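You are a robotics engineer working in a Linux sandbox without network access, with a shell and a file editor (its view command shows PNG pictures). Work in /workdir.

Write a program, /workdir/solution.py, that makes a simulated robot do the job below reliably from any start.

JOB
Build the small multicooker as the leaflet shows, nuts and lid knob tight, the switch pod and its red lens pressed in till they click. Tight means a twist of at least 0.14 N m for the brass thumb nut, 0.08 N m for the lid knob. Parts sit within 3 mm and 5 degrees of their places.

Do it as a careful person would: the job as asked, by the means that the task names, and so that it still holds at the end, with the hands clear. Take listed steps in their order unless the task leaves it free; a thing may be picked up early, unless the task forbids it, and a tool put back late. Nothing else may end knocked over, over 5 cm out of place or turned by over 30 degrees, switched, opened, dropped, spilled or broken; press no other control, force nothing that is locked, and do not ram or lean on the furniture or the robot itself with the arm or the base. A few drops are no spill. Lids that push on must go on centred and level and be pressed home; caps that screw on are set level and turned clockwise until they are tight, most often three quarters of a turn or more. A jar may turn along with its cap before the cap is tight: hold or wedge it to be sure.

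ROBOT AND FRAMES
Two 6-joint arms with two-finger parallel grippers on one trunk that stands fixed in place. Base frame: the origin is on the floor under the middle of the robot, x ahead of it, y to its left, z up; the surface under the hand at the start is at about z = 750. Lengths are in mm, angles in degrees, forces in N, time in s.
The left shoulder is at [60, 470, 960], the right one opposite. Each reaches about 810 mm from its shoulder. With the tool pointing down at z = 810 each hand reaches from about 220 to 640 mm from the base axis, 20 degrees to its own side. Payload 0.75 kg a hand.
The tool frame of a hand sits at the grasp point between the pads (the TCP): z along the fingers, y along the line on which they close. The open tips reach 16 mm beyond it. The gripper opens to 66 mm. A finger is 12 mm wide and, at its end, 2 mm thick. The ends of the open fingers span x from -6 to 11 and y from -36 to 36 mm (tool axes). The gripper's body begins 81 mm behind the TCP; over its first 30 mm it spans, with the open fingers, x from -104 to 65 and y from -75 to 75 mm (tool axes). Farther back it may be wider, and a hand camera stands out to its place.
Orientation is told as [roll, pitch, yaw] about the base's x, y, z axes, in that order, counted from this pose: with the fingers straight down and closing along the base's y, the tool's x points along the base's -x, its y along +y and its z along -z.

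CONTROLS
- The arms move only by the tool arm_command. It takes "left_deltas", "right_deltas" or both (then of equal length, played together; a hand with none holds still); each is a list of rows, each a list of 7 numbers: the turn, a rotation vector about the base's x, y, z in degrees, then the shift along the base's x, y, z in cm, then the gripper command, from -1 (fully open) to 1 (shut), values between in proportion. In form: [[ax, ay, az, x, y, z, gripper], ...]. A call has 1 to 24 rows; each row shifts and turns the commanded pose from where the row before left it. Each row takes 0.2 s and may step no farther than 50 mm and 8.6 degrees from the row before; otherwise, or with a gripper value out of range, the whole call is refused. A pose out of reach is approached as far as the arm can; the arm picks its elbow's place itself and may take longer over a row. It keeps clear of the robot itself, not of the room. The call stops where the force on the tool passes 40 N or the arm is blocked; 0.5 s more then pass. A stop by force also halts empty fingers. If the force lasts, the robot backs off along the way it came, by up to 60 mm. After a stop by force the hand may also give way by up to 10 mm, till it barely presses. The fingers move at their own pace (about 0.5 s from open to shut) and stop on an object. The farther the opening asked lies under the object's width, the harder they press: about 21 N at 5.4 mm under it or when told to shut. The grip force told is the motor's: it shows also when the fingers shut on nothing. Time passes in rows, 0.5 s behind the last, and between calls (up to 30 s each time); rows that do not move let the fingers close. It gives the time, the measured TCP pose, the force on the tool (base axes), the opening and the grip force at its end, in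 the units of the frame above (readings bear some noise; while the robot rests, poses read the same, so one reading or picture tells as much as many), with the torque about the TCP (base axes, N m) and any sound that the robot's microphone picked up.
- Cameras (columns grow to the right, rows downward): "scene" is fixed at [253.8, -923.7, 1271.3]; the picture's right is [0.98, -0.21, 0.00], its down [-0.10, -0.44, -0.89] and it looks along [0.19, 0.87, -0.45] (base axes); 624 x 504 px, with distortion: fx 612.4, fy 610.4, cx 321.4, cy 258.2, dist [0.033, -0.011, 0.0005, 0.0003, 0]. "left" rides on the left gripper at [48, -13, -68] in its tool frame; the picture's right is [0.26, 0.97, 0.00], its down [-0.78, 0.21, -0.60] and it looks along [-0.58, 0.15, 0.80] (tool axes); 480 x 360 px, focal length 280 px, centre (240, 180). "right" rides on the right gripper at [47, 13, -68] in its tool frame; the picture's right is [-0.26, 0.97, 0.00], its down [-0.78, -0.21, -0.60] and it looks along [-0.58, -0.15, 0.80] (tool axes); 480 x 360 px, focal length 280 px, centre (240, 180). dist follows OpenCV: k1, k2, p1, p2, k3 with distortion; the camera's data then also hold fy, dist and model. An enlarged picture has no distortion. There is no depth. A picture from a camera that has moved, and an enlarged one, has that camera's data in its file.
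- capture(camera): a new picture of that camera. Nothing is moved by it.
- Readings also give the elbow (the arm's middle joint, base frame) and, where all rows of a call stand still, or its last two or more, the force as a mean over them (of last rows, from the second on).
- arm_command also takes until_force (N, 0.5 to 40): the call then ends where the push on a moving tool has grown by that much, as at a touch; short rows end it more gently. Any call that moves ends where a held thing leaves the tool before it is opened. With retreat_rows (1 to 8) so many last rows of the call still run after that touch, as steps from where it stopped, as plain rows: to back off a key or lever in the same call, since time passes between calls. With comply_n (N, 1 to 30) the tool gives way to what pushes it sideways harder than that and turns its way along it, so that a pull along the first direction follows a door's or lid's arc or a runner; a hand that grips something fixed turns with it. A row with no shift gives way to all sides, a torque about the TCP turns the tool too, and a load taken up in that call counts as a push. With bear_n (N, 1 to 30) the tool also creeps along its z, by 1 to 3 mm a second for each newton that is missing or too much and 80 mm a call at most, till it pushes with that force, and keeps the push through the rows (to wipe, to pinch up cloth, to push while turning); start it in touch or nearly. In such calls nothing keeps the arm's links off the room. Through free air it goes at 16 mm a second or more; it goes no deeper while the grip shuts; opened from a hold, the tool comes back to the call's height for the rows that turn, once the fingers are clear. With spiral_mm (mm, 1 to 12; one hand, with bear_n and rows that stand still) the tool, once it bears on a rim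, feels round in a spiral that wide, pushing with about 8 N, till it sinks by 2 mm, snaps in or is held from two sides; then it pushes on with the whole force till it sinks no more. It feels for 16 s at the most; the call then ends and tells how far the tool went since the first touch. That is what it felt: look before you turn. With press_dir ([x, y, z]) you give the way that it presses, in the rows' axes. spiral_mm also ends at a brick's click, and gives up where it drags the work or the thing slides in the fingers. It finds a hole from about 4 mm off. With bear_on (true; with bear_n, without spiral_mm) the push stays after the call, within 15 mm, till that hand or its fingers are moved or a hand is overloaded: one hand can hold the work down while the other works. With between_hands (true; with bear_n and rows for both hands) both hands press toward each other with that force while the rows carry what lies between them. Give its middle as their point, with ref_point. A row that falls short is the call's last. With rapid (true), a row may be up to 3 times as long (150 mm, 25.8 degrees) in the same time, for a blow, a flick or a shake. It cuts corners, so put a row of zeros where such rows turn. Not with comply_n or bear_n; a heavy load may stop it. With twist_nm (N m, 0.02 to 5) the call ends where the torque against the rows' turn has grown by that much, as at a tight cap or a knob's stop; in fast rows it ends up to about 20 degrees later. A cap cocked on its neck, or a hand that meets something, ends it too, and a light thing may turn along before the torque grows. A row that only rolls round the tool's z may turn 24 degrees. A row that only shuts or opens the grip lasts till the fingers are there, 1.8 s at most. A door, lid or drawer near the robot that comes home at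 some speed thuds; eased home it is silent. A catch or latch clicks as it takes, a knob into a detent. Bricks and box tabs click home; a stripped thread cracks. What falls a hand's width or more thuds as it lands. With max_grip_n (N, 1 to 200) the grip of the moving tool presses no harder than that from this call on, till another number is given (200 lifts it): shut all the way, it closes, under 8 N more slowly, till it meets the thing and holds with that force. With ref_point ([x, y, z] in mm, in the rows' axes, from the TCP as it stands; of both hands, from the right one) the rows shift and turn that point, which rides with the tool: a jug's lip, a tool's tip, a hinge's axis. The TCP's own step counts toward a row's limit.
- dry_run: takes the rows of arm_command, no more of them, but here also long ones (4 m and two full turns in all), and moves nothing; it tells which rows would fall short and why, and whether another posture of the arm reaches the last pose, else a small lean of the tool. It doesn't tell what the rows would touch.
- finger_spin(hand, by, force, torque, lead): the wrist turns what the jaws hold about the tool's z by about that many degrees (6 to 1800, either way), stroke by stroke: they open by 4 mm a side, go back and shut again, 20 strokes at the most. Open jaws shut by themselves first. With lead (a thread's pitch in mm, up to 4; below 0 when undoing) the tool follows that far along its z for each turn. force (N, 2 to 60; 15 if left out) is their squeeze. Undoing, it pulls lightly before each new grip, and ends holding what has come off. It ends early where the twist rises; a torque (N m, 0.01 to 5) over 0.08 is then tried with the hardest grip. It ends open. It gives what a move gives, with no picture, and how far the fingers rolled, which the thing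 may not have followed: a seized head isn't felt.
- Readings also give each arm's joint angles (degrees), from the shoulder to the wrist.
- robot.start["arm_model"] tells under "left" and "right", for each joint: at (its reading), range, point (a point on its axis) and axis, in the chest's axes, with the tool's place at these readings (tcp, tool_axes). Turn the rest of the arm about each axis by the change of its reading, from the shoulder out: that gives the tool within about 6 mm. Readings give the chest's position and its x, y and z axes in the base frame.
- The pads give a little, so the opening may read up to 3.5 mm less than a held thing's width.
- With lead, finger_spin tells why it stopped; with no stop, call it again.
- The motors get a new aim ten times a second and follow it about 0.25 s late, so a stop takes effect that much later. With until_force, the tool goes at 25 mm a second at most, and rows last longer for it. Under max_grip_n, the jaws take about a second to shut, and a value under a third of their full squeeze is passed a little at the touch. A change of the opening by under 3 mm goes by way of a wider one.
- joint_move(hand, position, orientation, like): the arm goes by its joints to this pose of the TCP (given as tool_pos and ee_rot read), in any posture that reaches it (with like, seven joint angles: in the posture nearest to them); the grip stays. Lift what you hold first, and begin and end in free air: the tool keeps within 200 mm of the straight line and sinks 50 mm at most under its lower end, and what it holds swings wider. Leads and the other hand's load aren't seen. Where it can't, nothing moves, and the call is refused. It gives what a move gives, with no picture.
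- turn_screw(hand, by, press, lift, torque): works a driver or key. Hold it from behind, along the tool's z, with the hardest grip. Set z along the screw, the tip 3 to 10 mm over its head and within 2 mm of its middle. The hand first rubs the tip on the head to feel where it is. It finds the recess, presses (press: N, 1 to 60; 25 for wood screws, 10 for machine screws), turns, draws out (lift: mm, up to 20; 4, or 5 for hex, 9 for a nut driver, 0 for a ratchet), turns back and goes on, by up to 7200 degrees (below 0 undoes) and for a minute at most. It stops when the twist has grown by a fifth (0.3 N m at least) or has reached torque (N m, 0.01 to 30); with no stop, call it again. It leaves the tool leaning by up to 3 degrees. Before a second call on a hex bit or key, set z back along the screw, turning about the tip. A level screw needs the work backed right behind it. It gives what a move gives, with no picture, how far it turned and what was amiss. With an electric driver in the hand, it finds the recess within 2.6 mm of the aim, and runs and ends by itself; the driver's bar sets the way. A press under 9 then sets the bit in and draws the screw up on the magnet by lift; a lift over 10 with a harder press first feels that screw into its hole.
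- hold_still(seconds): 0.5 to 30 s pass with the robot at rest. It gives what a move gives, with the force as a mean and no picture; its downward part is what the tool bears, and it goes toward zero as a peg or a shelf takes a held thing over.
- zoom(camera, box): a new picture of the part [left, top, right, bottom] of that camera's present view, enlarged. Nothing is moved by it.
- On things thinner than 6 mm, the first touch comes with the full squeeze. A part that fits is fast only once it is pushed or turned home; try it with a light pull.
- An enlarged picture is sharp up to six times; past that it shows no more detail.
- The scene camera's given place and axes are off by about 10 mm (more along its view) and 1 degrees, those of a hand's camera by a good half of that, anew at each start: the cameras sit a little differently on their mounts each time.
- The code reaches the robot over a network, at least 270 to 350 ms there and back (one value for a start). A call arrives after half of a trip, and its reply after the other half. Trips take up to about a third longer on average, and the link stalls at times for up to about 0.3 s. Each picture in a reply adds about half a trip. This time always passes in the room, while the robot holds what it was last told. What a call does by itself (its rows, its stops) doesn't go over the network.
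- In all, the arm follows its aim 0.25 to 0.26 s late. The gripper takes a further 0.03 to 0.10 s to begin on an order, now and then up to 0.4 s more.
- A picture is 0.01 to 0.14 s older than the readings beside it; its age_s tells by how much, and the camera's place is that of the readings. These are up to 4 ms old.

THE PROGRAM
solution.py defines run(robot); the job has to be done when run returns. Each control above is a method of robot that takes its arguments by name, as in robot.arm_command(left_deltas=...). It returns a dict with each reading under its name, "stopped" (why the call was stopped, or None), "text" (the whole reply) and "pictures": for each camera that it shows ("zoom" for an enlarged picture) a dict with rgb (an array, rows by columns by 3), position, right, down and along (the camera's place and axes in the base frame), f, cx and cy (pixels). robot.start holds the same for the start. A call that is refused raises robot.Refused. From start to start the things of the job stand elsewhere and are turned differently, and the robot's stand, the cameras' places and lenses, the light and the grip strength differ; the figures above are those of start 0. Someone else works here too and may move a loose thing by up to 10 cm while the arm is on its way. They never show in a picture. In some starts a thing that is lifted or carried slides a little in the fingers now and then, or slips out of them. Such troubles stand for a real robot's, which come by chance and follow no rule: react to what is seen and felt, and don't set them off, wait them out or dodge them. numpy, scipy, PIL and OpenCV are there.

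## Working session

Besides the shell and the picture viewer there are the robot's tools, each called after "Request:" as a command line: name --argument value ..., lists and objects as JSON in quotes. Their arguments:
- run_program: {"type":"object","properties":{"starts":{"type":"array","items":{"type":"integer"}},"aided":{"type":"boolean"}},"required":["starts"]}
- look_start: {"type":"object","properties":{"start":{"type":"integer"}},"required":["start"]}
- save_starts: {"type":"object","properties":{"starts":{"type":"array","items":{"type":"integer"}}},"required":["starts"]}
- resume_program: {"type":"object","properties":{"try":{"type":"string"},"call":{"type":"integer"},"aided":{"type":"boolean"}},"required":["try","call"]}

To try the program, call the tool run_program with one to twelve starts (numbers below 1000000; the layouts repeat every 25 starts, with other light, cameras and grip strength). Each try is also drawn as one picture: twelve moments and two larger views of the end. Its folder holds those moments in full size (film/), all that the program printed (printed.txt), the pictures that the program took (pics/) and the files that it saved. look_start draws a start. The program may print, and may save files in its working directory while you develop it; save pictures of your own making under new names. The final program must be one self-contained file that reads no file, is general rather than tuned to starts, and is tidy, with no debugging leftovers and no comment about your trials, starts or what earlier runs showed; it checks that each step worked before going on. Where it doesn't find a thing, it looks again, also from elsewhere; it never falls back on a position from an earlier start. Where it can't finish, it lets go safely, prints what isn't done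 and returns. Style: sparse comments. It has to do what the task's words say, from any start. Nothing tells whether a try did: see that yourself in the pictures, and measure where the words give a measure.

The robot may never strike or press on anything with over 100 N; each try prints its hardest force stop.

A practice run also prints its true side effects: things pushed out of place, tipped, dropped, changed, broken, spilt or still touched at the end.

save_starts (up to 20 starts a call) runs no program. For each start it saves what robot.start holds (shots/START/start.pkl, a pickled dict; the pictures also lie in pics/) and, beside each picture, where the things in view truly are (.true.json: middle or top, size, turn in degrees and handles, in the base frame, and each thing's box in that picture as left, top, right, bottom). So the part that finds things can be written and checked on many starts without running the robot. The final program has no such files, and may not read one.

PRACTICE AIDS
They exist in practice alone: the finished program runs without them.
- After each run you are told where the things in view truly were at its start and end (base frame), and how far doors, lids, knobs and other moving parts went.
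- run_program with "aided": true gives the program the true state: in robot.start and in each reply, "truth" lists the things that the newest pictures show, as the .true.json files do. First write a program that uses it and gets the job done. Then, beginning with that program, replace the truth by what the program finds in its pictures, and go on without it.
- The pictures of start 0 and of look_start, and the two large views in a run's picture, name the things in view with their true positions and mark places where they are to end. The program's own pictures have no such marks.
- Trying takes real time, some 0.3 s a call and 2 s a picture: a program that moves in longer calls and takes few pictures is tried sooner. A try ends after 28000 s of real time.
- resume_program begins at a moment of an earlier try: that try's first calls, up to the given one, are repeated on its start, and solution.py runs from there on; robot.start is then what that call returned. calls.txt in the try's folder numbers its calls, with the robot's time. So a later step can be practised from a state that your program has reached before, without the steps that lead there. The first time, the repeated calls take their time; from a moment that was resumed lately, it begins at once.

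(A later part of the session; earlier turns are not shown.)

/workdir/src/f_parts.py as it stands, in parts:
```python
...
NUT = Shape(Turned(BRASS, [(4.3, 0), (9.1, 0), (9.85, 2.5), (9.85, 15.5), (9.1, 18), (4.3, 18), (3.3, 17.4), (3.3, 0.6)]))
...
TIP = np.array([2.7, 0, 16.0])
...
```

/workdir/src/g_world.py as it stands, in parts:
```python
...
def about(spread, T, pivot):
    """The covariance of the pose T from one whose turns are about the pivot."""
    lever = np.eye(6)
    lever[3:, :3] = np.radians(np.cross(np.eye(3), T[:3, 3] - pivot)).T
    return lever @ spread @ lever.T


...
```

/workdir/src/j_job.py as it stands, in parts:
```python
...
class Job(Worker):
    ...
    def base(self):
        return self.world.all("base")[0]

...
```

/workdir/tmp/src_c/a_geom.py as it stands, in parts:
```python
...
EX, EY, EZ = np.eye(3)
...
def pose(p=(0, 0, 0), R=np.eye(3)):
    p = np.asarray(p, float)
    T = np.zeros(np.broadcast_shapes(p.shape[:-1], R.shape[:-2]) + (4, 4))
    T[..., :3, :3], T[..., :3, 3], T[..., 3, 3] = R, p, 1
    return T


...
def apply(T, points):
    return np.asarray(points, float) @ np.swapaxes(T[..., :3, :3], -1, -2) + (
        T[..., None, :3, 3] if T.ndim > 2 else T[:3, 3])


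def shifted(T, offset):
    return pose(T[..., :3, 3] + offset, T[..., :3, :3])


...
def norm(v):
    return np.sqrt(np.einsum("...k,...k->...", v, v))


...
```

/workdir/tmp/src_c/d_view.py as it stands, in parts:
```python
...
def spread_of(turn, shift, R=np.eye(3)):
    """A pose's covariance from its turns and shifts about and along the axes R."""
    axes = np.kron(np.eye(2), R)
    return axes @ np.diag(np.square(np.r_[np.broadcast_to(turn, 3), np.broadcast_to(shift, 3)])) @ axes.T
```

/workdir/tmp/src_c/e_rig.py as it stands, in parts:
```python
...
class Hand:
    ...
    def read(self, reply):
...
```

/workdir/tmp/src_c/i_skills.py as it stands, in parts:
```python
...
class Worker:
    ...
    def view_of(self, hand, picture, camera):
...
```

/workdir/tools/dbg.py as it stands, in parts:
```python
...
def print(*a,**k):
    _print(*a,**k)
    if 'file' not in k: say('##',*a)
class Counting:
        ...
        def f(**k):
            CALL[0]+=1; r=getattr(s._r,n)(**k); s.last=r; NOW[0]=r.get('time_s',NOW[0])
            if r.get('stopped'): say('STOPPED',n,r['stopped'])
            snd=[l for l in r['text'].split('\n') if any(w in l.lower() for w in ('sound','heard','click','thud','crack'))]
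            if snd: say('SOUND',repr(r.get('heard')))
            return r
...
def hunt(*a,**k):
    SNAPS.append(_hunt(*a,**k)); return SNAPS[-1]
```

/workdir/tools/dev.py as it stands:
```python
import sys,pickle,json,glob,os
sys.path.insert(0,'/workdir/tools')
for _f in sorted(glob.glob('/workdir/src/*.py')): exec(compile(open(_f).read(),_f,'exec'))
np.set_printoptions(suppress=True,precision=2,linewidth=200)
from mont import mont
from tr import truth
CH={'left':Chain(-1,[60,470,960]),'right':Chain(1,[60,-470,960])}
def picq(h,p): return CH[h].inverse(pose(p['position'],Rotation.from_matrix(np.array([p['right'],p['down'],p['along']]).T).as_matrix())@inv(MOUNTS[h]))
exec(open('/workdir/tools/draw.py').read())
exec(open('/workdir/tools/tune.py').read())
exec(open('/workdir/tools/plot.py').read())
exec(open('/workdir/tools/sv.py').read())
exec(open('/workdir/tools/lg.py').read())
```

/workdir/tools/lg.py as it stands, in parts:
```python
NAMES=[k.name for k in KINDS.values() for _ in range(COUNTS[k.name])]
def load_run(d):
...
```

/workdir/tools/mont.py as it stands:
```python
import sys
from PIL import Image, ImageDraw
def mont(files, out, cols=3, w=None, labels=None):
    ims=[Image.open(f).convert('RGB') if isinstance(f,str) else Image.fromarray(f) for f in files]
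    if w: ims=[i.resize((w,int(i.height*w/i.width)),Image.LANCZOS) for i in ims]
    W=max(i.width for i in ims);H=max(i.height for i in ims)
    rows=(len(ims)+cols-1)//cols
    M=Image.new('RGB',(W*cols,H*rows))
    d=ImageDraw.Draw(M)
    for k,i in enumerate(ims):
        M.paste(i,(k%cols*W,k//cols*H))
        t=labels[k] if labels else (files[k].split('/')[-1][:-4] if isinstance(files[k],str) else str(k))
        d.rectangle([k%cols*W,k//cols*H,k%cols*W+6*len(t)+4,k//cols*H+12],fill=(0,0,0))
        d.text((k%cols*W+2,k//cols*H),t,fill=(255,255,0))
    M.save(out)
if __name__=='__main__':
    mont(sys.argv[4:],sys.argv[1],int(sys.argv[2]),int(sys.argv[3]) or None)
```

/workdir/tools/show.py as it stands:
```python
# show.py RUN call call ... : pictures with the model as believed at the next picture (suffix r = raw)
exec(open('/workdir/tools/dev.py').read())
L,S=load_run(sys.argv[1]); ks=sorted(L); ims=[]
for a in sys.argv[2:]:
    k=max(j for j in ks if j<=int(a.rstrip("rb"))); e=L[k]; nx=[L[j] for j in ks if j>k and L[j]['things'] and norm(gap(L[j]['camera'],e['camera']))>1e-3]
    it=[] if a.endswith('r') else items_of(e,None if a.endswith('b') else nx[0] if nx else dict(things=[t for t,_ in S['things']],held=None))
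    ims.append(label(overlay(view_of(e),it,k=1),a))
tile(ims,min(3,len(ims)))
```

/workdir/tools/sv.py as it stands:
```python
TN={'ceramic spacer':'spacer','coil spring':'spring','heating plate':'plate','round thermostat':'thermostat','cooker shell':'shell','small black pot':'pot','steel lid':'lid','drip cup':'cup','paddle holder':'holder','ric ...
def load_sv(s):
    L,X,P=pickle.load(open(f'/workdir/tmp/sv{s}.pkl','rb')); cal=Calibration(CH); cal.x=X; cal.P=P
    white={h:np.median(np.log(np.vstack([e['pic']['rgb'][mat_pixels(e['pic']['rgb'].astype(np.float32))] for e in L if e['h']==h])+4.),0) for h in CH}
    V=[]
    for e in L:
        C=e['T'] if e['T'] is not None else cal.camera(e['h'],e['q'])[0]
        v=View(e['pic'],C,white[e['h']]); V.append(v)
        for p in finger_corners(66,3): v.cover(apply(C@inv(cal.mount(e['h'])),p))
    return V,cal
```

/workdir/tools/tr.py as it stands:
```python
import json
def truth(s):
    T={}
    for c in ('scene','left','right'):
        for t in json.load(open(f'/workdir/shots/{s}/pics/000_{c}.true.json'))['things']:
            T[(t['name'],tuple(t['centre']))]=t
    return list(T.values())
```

```bash
cd /workdir && awk '$1>=236 && $1<=546' runs/040_start3/trace.txt | grep  "regrip\|roll\|STOP\|##\|PICK\|lined\|cooker\|inspect" | cut -c1-110 | awk '{ if ($2=="roll" && substr($3,1,4)!="-159" && substr($3,1,4)!="-160") {printf "[%s %s] ",$3,$5} else print }' | head -90
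```

```text
 236   cooker 0.57/0.56 len 5559 [ 1.3  1.  -2.2  0. ] [ 1.9  0.8 -2.8  0.7]
 236 inspect 0.71/0.76 [-0.  -0.  -0.2 -0.1] [-1.2  0.7  0.  -0.3 -0.6  0.9]
 236 PICK nut right [ 247. -167.  760.] tilt 37 -> [296. -51. 762.] tilt 56
 255 PICK nut left [296. -51. 771.] tilt 0 -> seat tilt 0
 268   cooker 0.53/0.55 len 4337 [ 0.9  0.  -0.4 -0. ] [ 1.  -0.2 -0.5  0.5]
 270 lined up [ 0.   0.3 -0.  -0.4  1.  10.5]
[-51->159 0.07]  279 regrip 0.37 h 5.7 z 3.9 moved [ 2.3 -0.8] in hand [ 3.  -0.9 21. ] 18.4 t 545
 280   roll -159->159 tw 0.11 open 18.4 F [-1.1  0.1 -0.2]
 285 regrip 0.48 h 4.8 z 3.1 moved [-0.4 -0.6] in hand [ 0.2  0.6 23.7] 18.1 t 559
 286   roll -160->159 tw 0.02 open 18.1 F [ 0.6 -0.1 -0.1]
 290 regrip 0.58 h 3.9 z 2.5 moved [-0.1  0.3] in hand [-0.1  0.6 24.7] 18.1 t 571
 291   roll -160->159 tw 0.04 open 18.1 F [-0.8  0.1  0.2]
 296 regrip 0.61 h 3.1 z 1.9 moved [-0.2  0.1] in hand [ 0.8  0.7 25.5] 18.6 t 586
 297   roll -160->159 tw 0.06 open 18.6 F [-1.4  0.6  0.1]
 302 regrip 0.61 h 2.2 z 1.3 moved [-0.   0.5] in hand [ 2.1 -0.6 26.7] 18.8 t 600
 303   roll -160->159 tw 0.05 open 18.8 F [-0.6 -0.2 -0.4]
 309 regrip 0.60 h 1.3 z 0.8 moved [-0.9  0.7] in hand [ 1.   0.8 27. ] 18.6 t 615
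 311   roll -160->160 tw 0.04 open 18.6 F [-1.6  1.1  0.5]
 316 regrip 0.58 h 0.4 z 0.1 moved [ 0.1 -0.3] in hand [ 2.1  0.5 28.4] 18.9 t 634
 318   roll -159->159 tw 0.03 open 18.9 F [-1.6  0.1  0.6]
 322 regrip 0.57 h -0.5 z -0.1 moved [0.4 0.7] in hand [ 1.4 -0.4 28. ] 18.8 t 652
 324   roll -160->159 tw 0.07 open 18.6 F [ 0.1 -1.1 -0.1]
 329 regrip 0.60 h -1.4 z -0.1 moved [ 0.6 -0.7] in hand [ 3.2 -0.2 26.8] 18.5 t 669
[124->129 0.07] [129->134 0.07] [134->140 0.06] [140->145 0.06] [145->150 0.04] [150->156 0.05]  340 regrip 0.58 h -1.4 z 0.0 moved [-0.5 -0.5] in hand [ 3.4 -0.1 26.9] 18.2 t 686
 342   roll -159->160 tw 0.06 open 18.2 F [-2.3  2.   0.2]
 346 regrip 0.59 h -2.3 z -0.2 moved [-0.3  0.6] in hand [ 0.7  0.2 27. ] 18.5 t 703
[124->130 0.07] [130->135 0.06] [135->141 0.05] [141->147 0.09] [147->152 0.03] [152->158 0.05]  356 regrip 0.60 h -2.3 z 0.1 moved [-0.2  0. ] in hand [ 0.7 -0.4 27.9] 18.6 t 718
 358   roll -160->160 tw -0.01 open 18.6 F [0.1 0.1 1.1]
 363 regrip 0.68 h -3.1 z -0.2 moved [ 0.  -0.2] in hand [ 2.4  0.9 27.6] 18.8 t 734
[124->130 0.06] [130->136 0.06] [136->141 0.06] [141->146 0.11] [146->152 0.05] [152->157 0.07]  373 regrip 0.59 h -3.1 z 0.0 moved [ 0.2 -0. ] in hand [ 1.3 -0.6 28. ] 19.0 t 749
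 375   roll -159->160 tw 0.09 open 18.9 F [ 1.3 -0.9  0.6]
 380 regrip 0.61 h -4.0 z -0.2 moved [-0.4  0.8] in hand [ 2.9 -0.4 28.4] 18.9 t 763
[125->130 0.04] [130->137 0.04] [137->142 0.12] [142->148 0.04] [148->154 0.10] [154->159 0.03]  386 ## The nut may not be tight.
 391   cooker 0.77/0.77 len 5902 [-1.4 -1.3 -1.   0.5] [-1.5 -1.3 -1.   0.5]
 391 inspect 0.74/0.77 [ 0.  -0.3 -0.3 -0. ] [-0.2 -1.2  0.   1.  -0.2  2.5]
 391 PICK nut right [ 348. -200.  771.] tilt 0 -> seat tilt 0
 404   cooker 0.45/0.50 len 3984 [-0.3  0.3 -0.2 -0.4] [ 0.6  0.8 -0.4 -0.8]
 408 lined up [-0.4  0.2 -0.  -0.2 -0.4 13.3]
[55->160 0.11]  418 regrip 0.64 h 6.0 z 6.0 moved [-1.5 -0.5] in hand [ 1.9  0.3 20.9] 18.4 t 833
 419   roll -159->159 tw 0.08 open 18.3 F [-1.9 -4.  -0.1]
 426 regrip 0.64 h 5.1 z 4.9 moved [-3.  -1.4] in hand [ 1.9  0.6 21.2] 18.6 t 849
 427   roll -160->160 tw 0.08 open 18.3 F [-0.1 -0.2  2.3]
 431 regrip 0.75 h 4.2 z 4.4 moved [-4.  -0.8] in hand [ 0.9 -0.1 22.6] 18.1 t 862
 432   roll -159->159 tw 0.05 open 18.0 F [-2.  -4.7  0. ]
 441 regrip 0.65 h 3.4 z 3.2 moved [-0.8 -1.6] in hand [ 4.2 -0.9 17.4] 18.7 t 879
 442   roll -159->159 tw 0.05 open 18.0 F [0.6 2.1 2.7]
 449 regrip 0.17 h 2.5 z 2.9 moved [0. 0.] in hand [ 1.   3.1 26.2] 17.4 t 896
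 450 STOPPED arm_command stopped in row 4 (right hand): the torque grew by the amount asked; the commanded pos
 450   roll -159->-95 tw -0.12 open 15.3 F [-2.9 -5.7 -0.1]
 459 regrip 0.22 h 2.3 z 2.8 moved [0. 0.] in hand [ 0.7 -0.8 27.4] 14.2 t 908
[-95->-90 0.08] [-90->-84 0.09] [-84->-79 0.12] [-79->-74 0.11] [-74->-68 0.11] [-68->-63 0.17]  471 regrip 0.12 h 2.3 z 1.9 moved [0. 0.] in hand [ 2.  -1.3 24.6] 14.6 t 924
[-63->-58 0.07] [-58->-52 0.15] [-52->-47 0.13] [-47->-41 0.13] [-41->-36 0.12] [-36->-31 0.10]  486 regrip 0.09 h 2.3 z 2.4 moved [0. 0.] in hand [11.4 10.8 21.2] 18.1 t 944
 487 STOPPED arm_command stopped in row 14 (right hand): the torque grew by the amount asked; the commanded po
[-158->145 -0.11]  496 regrip 0.38 h 1.4 z 1.0 moved [2.4 4.3] in hand [ 2.  -0.7 29.5] 18.3 t 962
[122->128 0.07] [128->133 0.09] [133->139 0.04] [139->145 0.09] [145->150 0.10] [150->156 0.10]  508 regrip 0.66 h 1.4 z 1.0 moved [3.6 0.7] in hand [ 1.7  2.5 30.6] 17.8 t 980
 509 STOPPED arm_command stopped in row 24 (right hand): the held thing left the tool; the commanded pose is n
[-158->125 0.00]  510 STOPPED arm_command stopped in row 1 (right hand): the held thing left the tool; the commanded pose is no
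 514 regrip 0.76 h 0.7 z 0.4 moved [-3.5  0.9] in hand [ 3.3  0.2 26.6] 18.0 t 996
[123->129 0.10] [129->135 0.05] [135->141 0.08] [141->146 0.07] [146->152 0.05] [152->157 0.09]  524 regrip 0.71 h 0.7 z 0.3 moved [-0.2  0.3] in hand [ 1.6 -0.3 26.7] 18.5 t 1011
 525 STOPPED arm_command stopped in row 7 (right hand): the torque grew by the amount asked; the commanded pos
 525   roll -160->-99 tw -0.31 open 18.4 F [1.8 2.2 0. ]
 530 regrip 0.62 h 0.5 z 0.0 moved [ 0.  -1.7] in hand [ 2.6 -0.4 26.4] 18.3 t 1019
[-99->-95 0.22] [-95->-90 0.29]  539 ## Setback: the fingers missed the nut
 544 ## Setback: the cooker is not where it was
```

```bash
cd /workdir && grep -h -B7 "has slid" runs/040_start{0,1,3,4,8}/trace.txt | grep "PICK\|size_up\|slid" | grep -v "shell" | cut -c1-110 | head -40; grep -B12 -A12 "does not show on" runs/040_start9/trace.txt | grep -v "settle\|search" | cut -c1-130 | head -50; python tools/show.py 040_start3 163r 238r 239r 258r 273r 281r
```

```text
  71   size_up 0.56 len 1405 [ -1.1 -14.7  -0.1  -3.5   0.    1.1] open 22.8
  71 ## Setback: the spring has slid in the fingers
 654   size_up 0.61 len 234 [ 3.7 -9.  -3.1 -9.8 -5.8 -0.4] open 3.2
 654 ## Setback: the pot has slid in the fingers
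 668   size_up 0.54 len 160 [ 3.1 -6.   0.5  3.  -3.4  3.7] open 2.5
 668 ## Setback: the pot has slid in the fingers
 764   size_up 0.56 len 808 [ 0.3 -0.5 -0.  -0.4 -0.5 -0.2] open 21.2
 766   size_up 0.57 len 775 [ 0.  -0.3  0.2 -0.4 -0.5  6.4] open 21.2
 766 ## Setback: the lid has slid in the fingers
 921   size_up 0.67 len 1936 [-0.7 26.6 -0.  11.3  0.1 -8.3] open 35.2
 921 ## Setback: the cup has slid in the fingers
1022   size_up 0.68 len 728 [ 2.6 -6.2  2.2  0.6 -0.5 -3.8] open 14.5
1022 ## Setback: the paddle has slid in the fingers
 718   size_up 0.74 len 728 [ 1.8  3.8 -1.5 -0.8 -2.5  2.2] open 3.1
 718 ## Setback: the pot has slid in the fingers
 444   size_up 0.74 len 1020 [ 1.8  1.2 -0.  -0.3 -1.2 -3.4] open 30.3
 444 ## Setback: the thermostat has slid in the fingers
 780   size_up 0.68 len 851 [-0.   6.4  0.1 12.2  0.9 -1.5] open 8.3
  84   size_up 0.66 len 1443 [ 0.4 -1.3 -0.   0.3 -0.5 -6.1] open 22.0
  84 ## Setback: the spring has slid in the fingers
 564   size_up 0.76 len 473 [ -8.3 -13.1   1.2 -23.9   8.8  -3.7] open 9.7
 567   size_up 0.49 len 615 [ -8.2  -1.4   2.5 -10.9   8.7   3.1] open 12.0
 570   size_up 0.50 len 453 [-11.7 -18.1  -0.7 -34.6  10.7  -1.3] open 9.3
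 573   size_up 0.45 len 546 [-13.5 -21.8  -2.1 -33.   11.2 -11.8] open 7.6
 576   size_up 0.75 len 484 [ -8.4 -16.3  -3.  -23.2   6.8 -10.9] open 7.6
 579   size_up 0.69 len 463 [ -8.8  -9.4  -3.4 -16.5   6.6 -14.7] open 7.5
 582   size_up 0.68 len 685 [ -7.8  -2.7  -2.1  -9.2   6.2 -18.6] open 7.5
 585   size_up 0.61 len 767 [ -7.8   3.   -1.2  -4.1   6.5 -23.7] open 7.5
 587   size_up 0.54 len 797 [ -8.1   8.   -0.4   1.    6.9 -30. ] open 7.6
 339 picked True open 18.7 of 19.6
 340 travel right [480. -99. 848.] err [-0.2 -0.3 -0.2  1.5  0.3  2. ]
 342   size_up 0.71 len 872 [-0.2  0.2 -0.  -0.5  0.1 -0.5] open 18.7
 342   cooker 0.41/0.44 len 5586 [-0.3  0.1 -0.2  0.2] [-4.3 -0.1 -0.2  0.1]
 342   parent 0.54 len 3596 [-0.2 -0.1  0.2 -0.4 -0.2 -0.3]
 344   size_up 0.69 len 873 [ 0.1 -0.  -0.  -0.6  0.1 -0.5] open 18.7
 344   parent 0.45 len 743 [-0.1 -0.  -0.2 -0.6  0.5  0.1]
 344 lined up [-0.1 -0.1  0.   1.6 -0.3 12. ]
 345   touch [ 0.1  0.2 -0.1  0.6 -1.   2.3] F [-4.1 -4.5  3.5]
 346   roll 67->159 tw 0.08 open 18.7 F [3.1 2.6 5.9]
 349 ## Setback: the nut does not show on its thread
 350   touch [-0.4  0.1  0.2 -1.3 -0.6  0.7] F [ 0.  -0.1 -2.1]
 350 ===== nut t=733 cpu=116 wall=1540
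 350 PICK nut right [479. -98. 816.] tilt 0 -> seat tilt 0
 352 travel right [479. -98. 894.] err [ 0.2 -0.7  0.2  1.8 -1.   2.1]
 354   detect nut 0.21 [ 360. -212.  772.]
 355 travel right [418. -82. 965.] err [ 0.   0.   0.4 -4.   2.5  0.2]
 356 found [('nut', 449, -38, 772, 90)]
 356 confirm nut False [ 92.   35.6  72.  -38.4  64.2 -35.4] tilt 90 drift [ 0.   0.  -0.  -0.1 -0.   0.1]
 356 picked False open 65.7 of 19.6
 356 PICK nut right [449. -38. 772.] tilt 45 -> [ 395. -478.  768.] tilt 45
 357 travel right [409. -21. 830.] err [ 0.6  0.2 -0.2  0.7 -1.2  0.3]
--
 379 picked True open 18.8 of 19.6
 380 travel right [479. -98. 849.] err [-0.6  0.3 -0.1 -0.8 -0.4 -1.3]
 382   size_up 0.67 len 869 [-0.1 -0.8 -0.  -0.5  0.1  0.6] open 18.8
 382   cooker 0.41/0.48 len 5331 [-1.   0.7 -0.1 -0.1] [-4.2  0.8 -0.1 -0.1]
 382   parent 0.63 len 3629 [-0.2 -0.2 -0.1  0.   0.1 -0.3]
 384   size_up 0.60 len 878 [ 1.2 -1.9  0.  -0.5  0.1  0.6] open 18.8
 384   parent 0.45 len 829 [ 0.3  0.1  0.1 -2.3 -0.1  0.1]
 386   size_up 0.63 len 887 [ 1.  -1.3 -0.  -0.5  0.1  0.6] open 18.8
 386   parent 0.45 len 705 [-0.1 -0.1  0.3  1.  -0.4  0.2]
 386 lined up [-0.1  0.1  0.   0.1 -1.1 10.8]
 387   touch [-0.1  0.3  0.1 -1.4 -0.7  2. ] F [-3.7 -3.9  4.5]
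 388   roll 68->159 tw 0.04 open 18.8 F [-2.1 -2.1  2.5]
 391 ## Setback: the nut does not show on its thread
 392   touch [-0.   0.1  0.2  0.5  0.8  0.1] F [ 0.1  0.5 -2.6]
 392 ===== nut t=817 cpu=125 wall=1667
 392 PICK nut right [484. -99. 816.] tilt 0 -> seat tilt 0
 394 travel right [484. -99. 894.] err [-0.  -0.1 -0.   2.2 -1.5  0.7]
 396   detect nut 0.17 [ 371. -157.  772.]
 397 travel right [402. -93. 965.] err [ 0.  -0.1  0.2 -0.   0.2 -0.9]
 398   detect nut 0.42 [451. -71. 762.]
 399 travel right [427. -77. 872.] err [-0.3  0.1  0.3 -1.3 -0.9  0.2]
 401 found [('nut', 451, -71, 771, 0)]
 401 confirm nut False [  0.1   0.4  29.8 -32.3  27.5 -45. ] tilt 0 drift [ 0.1  0.   0.  -0.2  0.2 -0. ]
 401 picked False open 65.9 of 19.6
```

View /workdir/tmp/m.png

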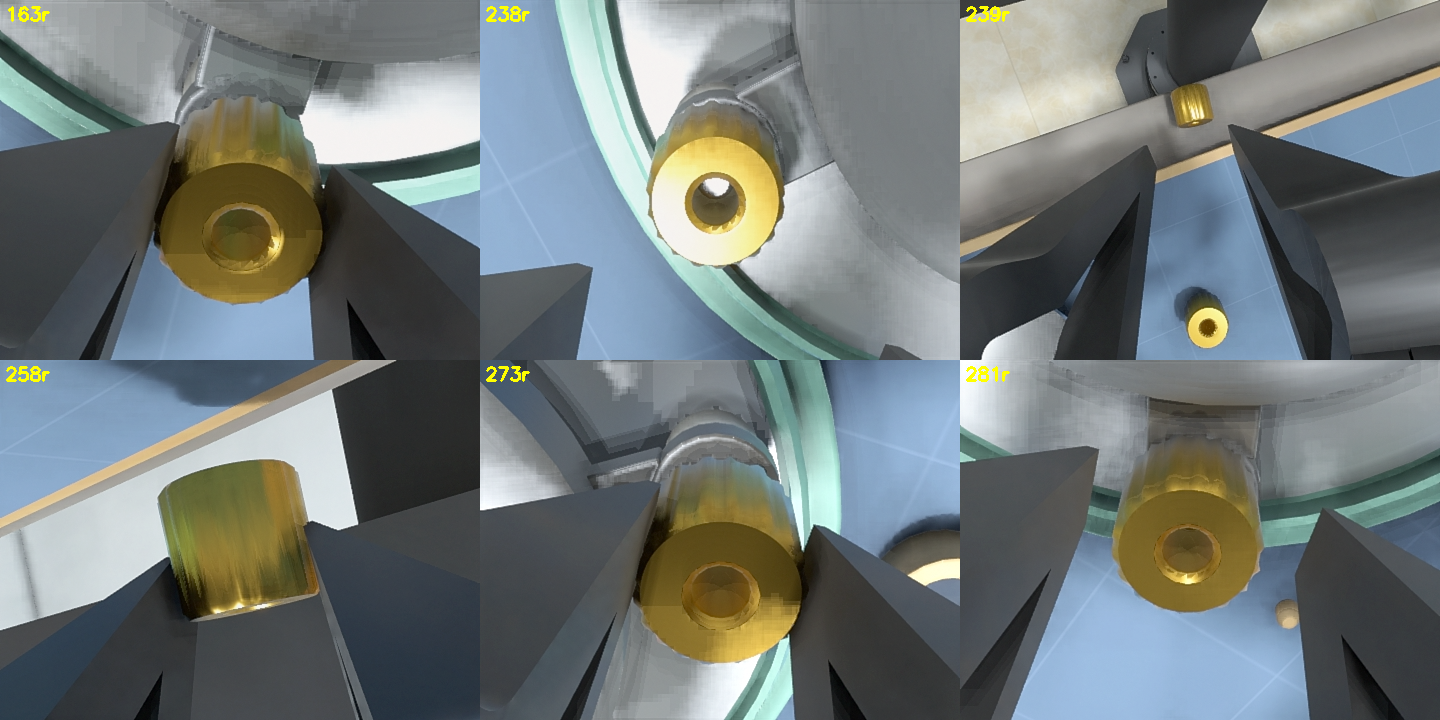

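```bash
cd /workdir && awk '$1>=236 && $1<=281' runs/040_start3/trace.txt | grep -v "settle\|search" | cut -c1-130; cat > tmp/a.py <<'E'
exec(open('/workdir/tools/dev.py').read())
import sys
L,S=load_run(sys.argv[1]); a,b=int(sys.argv[2]),int(sys.argv[3])
for k in sorted(L):
    e=L[k]
    if a<=k<=b and e['f']>400 and e['held'] is None:
        v=view_of(e); tip=apply(e['tool'],TIP)
        Ts=[T for T,n in zip(e['things'],NAMES) if n=='nut' and T is not None]
        T=min(Ts,key=lambda T:norm(T[:3,3]-tip)); T=pose(T[:3,3]); base=e['things'][0]; T[2,3]=base[2,3]+39
        out=[]
        for z in (0,2,4,6,8):
            U=shifted(T,EZ*z); f=hunt(NUT,[v],U,about(spread_of(.5,[3,3,.2]),U,U[:3,3]),(),4.0); out.append(f.share)
        print(k,np.array(out))
E
python tmp/a.py 040_start3 160 215;echo;  python tmp/a.py 040_start3 270 320
```

```text
 236   cooker 0.57/0.56 len 5559 [ 1.3  1.  -2.2  0. ] [ 1.9  0.8 -2.8  0.7]
 236   parent 0.75 len 3169 [-0.2 -0.   0.7 -0.1  1.2 -0. ]
 236 inspect 0.71/0.76 [-0.  -0.  -0.2 -0.1] [-1.2  0.7  0.  -0.3 -0.6  0.9]
 236 built nut
 236 ===== nut t=450 cpu=92 wall=1153
 236 PICK nut right [ 247. -167.  760.] tilt 37 -> [296. -51. 762.] tilt 56
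 238 travel right [ 283. -185.  821.] err [ 0.1  0.3  0.2 -0.6 -1.5 -2.1]
 240 confirm nut True [ 0.   0.2  0.9  0.2 -0.5 -0.4] tilt 90 drift [ 0.1  0.1  0.1 -0.6  0.5  0.2]
 247 picked True open 17.9 of 19.6
 249 travel right [304. -56. 801.] err [ 0.3 -0.9  0.5 -4.1  4.1 -1. ]
 250   size_up 0.79 len 563 [-0.1 -0.3  0.1  1.  -0.1  1.2] open 17.9
 252   touch [-0.  -0.1 -0.2 -0.1  0.6  0.9] F [-4.2 -4.1  2.8]
 254   touch [ 0.2 -0.1 -0.1 -0.6  0.6 -1. ] F [-0.8 -1.5 -2.8]
 255 PICK nut left [296. -51. 771.] tilt 0 -> seat tilt 0
 259 travel left [296. -51. 848.] err [ 0.1 -0.3 -0.5  0.9 -2.4  1.9]
 261 confirm nut True [ 0.7  0.3  0.  -1.4  1.2 -0. ] tilt 1 drift [ 0.3  0.  -0.  -0.3  1.6 -0.5]
 264 picked True open 18.2 of 19.6
 266 travel left [356. 146. 847.] err [-0.1  0.   0.4  2.1  2.  -4.5]
 268   size_up 0.58 len 858 [ 0.2  0.8 -0.1  0.2  0.2  0.2] open 18.2
 268   cooker 0.53/0.55 len 4337 [ 0.9  0.  -0.4 -0. ] [ 1.  -0.2 -0.5  0.5]
 268   parent 0.68 len 2264 [-0.1 -0.1  0.9 -0.8 -0.5  0.1]
 270   size_up 0.59 len 865 [ 0.3  0.8 -0.1  0.3  0.2  0.2] open 18.2
 270   parent 0.71 len 1024 [-0.  -0.   0.1  0.1  0.3 -0. ]
 270 lined up [ 0.   0.3 -0.  -0.4  1.  10.5]
 271   touch [-0.  -0.1 -0.1 -0.5  1.1  3.3] F [-2.4  3.4  9. ]
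 272   wiggle 1.8 4.3 [-0.2 -0.   0.1  0.6  1.3  3.8] [ 4.9 -4.2 -2.2]
 273   touch [-0.1 -0.3  0.2  1.   0.6  0.9] F [ 0.1  2.3 -2.7]
 274   roll -51->159 tw 0.07 open 18.2 F [-0.3  1.5 -1.3]
 279 regrip 0.37 h 5.7 z 3.9 moved [ 2.3 -0.8] in hand [ 3.  -0.9 21. ] 18.4 t 545
 280   roll -159->159 tw 0.11 open 18.4 F [-1.1  0.1 -0.2]
165 [0.3  0.57 0.61 0.63 0.46]
173 [0.28 0.62 0.62 0.62 0.37]
179 [0.55 0.6  0.62 0.57 0.43]
188 [0.6  0.66 0.64 0.34 0.33]
197 [0.65 0.7  0.66 0.34 0.37]
204 [0.63 0.65 0.41 0.35 0.34]
212 [0.66 0.63 0.37 0.3  0.38]

277 [0.58 0.6  0.39 0.34 0.22]
283 [0.56 0.55 0.3  0.32 0.29]
289 [0.61 0.57 0.31 0.31 0.27]
294 [0.59 0.57 0.28 0.23 0.3 ]
300 [0.63 0.58 0.26 0.27 0.32]
306 [0.62 0.6  0.33 0.24 0.29]
314 [0.64 0.62 0.28 0.25 0.27]
```

```bash
cd /workdir && grep "site\|=====\|##\|cooker\|found\|PICK\|lined" runs/040_start9/trace.txt | awk '$1>=24 && $1<=605' | cut -c1-120 | sed -n 8,75p; python tools/show.py 040_start9 341 344 349b 381 386 391b
```

```text
  73 PICK spring left [342. 298. 758.] tilt 7 -> [415.  -8. 762.] tilt 8
  91 PICK spring right [415.  -8. 770.] tilt 0 -> seat tilt 0
 100 ## Setback: the fingers do not get round the spring
 101 ===== spring t=252 cpu=66 wall=590
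 101 PICK spring right [417.  -8. 770.] tilt 2 -> seat tilt 0
 119   cooker 0.66/0.66 len 2837 [-0.  -0.2  0.2  0. ] [-0.1 -0.3  0.1  0.1]
 123 lined up [ 0.2  0.3 -0.   1.4  0.4  9. ]
 130   cooker 0.69/0.69 len 3995 [-0.  -0.1  0.1  0.4] [-0.  -0.1  0.1  0.4]
 130 ===== spacer t=298 cpu=71 wall=678
 130 PICK spacer right [ 585. -318.  769.] tilt 0 -> seat tilt 0
 143   cooker 0.75/0.74 len 2846 [ 0.1  0.2  0.2 -0.1] [ 0.1  0.2  0.2 -0.1]
 147 lined up [-0.1 -0.3 -0.  -0.2 -0.3 28.3]
 154   cooker 0.79/0.79 len 3976 [ 0.1  0.   0.2 -0. ] [ 0.1 -0.   0.2  0. ]
 154 ===== spacer t=335 cpu=76 wall=745
 154 PICK spacer right [354.  -7. 757.] tilt 0 -> seat tilt 0
 164   cooker 0.81/0.81 len 3936 [0.1 0.2 0.1 0.2] [0.1 0.2 0.1 0.2]
 166 lined up [ 0.   0.3 -0.  -0.5  1.  32.6]
 173   cooker 0.78/0.78 len 5053 [-0.  -0.3 -0.3 -0. ] [-0.  -0.3 -0.3 -0. ]
 173 ===== spacer t=368 cpu=80 wall=808
 173 PICK spacer left [515. 272. 769.] tilt 7 -> [395.  -8. 762.] tilt 8
 191 PICK spacer right [395.  -8. 769.] tilt 0 -> seat tilt 0
 202   cooker 0.68/0.69 len 4338 [ 0.2  0.3  0.3 -0.3] [ 0.2  0.3  0.3 -0.3]
 204 lined up [ 0.2  0.2  0.  -0.7  0.9 31.2]
 211   cooker 0.64/0.65 len 5919 [-0.3 -0.3 -0.5 -0. ] [-0.3 -0.3 -0.5 -0. ]
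 211 ===== plate t=443 cpu=87 wall=930
 211 PICK plate left [426. 452. 768.] tilt 0 -> [435.  52. 762.] tilt 0
 214 found [('plate', 449, 390, 769, 1)]
 214 PICK plate left [449. 390. 769.] tilt 1 -> [435.  52. 762.] tilt 0
 216 found [('plate', 460, 363, 769, 0)]
 216 PICK plate left [460. 363. 769.] tilt 0 -> [435.  52. 762.] tilt 0
 228 PICK plate right [435.  52. 769.] tilt 15 -> seat tilt 15
 237   cooker 0.75/0.75 len 842 [-0.  -0.1  0.   0.2] [-0.  -0.1  0.   0.2]
 241 lined up [-0.7  0.7  0.4 -0.7 -0.7 15.6]
 248   cooker 0.71/0.71 len 2903 [ 0.2  0.4  0.1 -0.2] [ 0.1  0.4  0.  -0.3]
 248 ===== nut t=528 cpu=100 wall=1069
 248 PICK nut right [ 400. -229.  771.] tilt 0 -> seat tilt 0
 257   cooker 0.69/0.69 len 4650 [-0.1 -0.1  0.   0. ] [-0.1 -0.1  0.   0. ]
 261 lined up [ 0.1  0.4  0.   0.3  1.5 13.8]
 330   cooker 0.33/0.62 len 4333 [-2.  -0.9  2.1  0.1] [-1.3  2.   5.3  1.2]
 333   cooker 0.54/0.58 len 10727 [-0.6 -0.5  0.  -0.5] [-5.1 -0.4  0.1 -0.6]
 333 ===== nut t=694 cpu=111 wall=1475
 333 PICK nut right [ 349. -174.  759.] tilt 0 -> seat tilt 0
 342   cooker 0.41/0.44 len 5586 [-0.3  0.1 -0.2  0.2] [-4.3 -0.1 -0.2  0.1]
 344 lined up [-0.1 -0.1  0.   1.6 -0.3 12. ]
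 349 ## Setback: the nut does not show on its thread
 350 ===== nut t=733 cpu=116 wall=1540
 350 PICK nut right [479. -98. 816.] tilt 0 -> seat tilt 0
 356 found [('nut', 449, -38, 772, 90)]
 356 PICK nut right [449. -38. 772.] tilt 45 -> [ 395. -478.  768.] tilt 45
 371 PICK nut right [ 395. -478.  759.] tilt 0 -> seat tilt 0
 382   cooker 0.41/0.48 len 5331 [-1.   0.7 -0.1 -0.1] [-4.2  0.8 -0.1 -0.1]
 386 lined up [-0.1  0.1  0.   0.1 -1.1 10.8]
 391 ## Setback: the nut does not show on its thread
 392 ===== nut t=817 cpu=125 wall=1667
 392 PICK nut right [484. -99. 816.] tilt 0 -> seat tilt 0
 401 found [('nut', 451, -71, 771, 0)]
 401 PICK nut right [451. -71. 771.] tilt 0 -> seat tilt 0
 410   cooker 0.48/0.45 len 6213 [-0.3  0.8  0.6  0.2] [ 0.   0.7  0.5 -0.2]
 412 lined up [-0.1  0.2  0.  -0.8  1.1 12.2]
 484   cooker 0.39/0.56 len 6064 [ 0.9  1.5  0.6 -0.4] [4.7 4.5 0.7 0. ]
 484 ===== nut t=998 cpu=135 wall=2052
 484 PICK nut right [ 355. -230.  759.] tilt 0 -> seat tilt 0
 493   cooker 0.51/0.53 len 4634 [-1.   0.4 -0.1 -0.7] [-2.5  0.4 -0.  -0.7]
 495 lined up [ 0.1 -0.3  0.  -0.5  1.1 13.1]
 555   cooker 0.43/0.47 len 7177 [-2.1  1.2 -2.  -1.1] [-3.1  1.3 -2.1 -0.2]
 555 ===== thermostat t=1138 cpu=141 wall=2402
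 555 PICK pot right [ 658. -174.  799.] tilt 24 -> [475.  92. 762.] tilt 24
 568 PICK thermostat right [667. -32. 773.] tilt 53 -> [395.  -8. 762.] tilt 52
```

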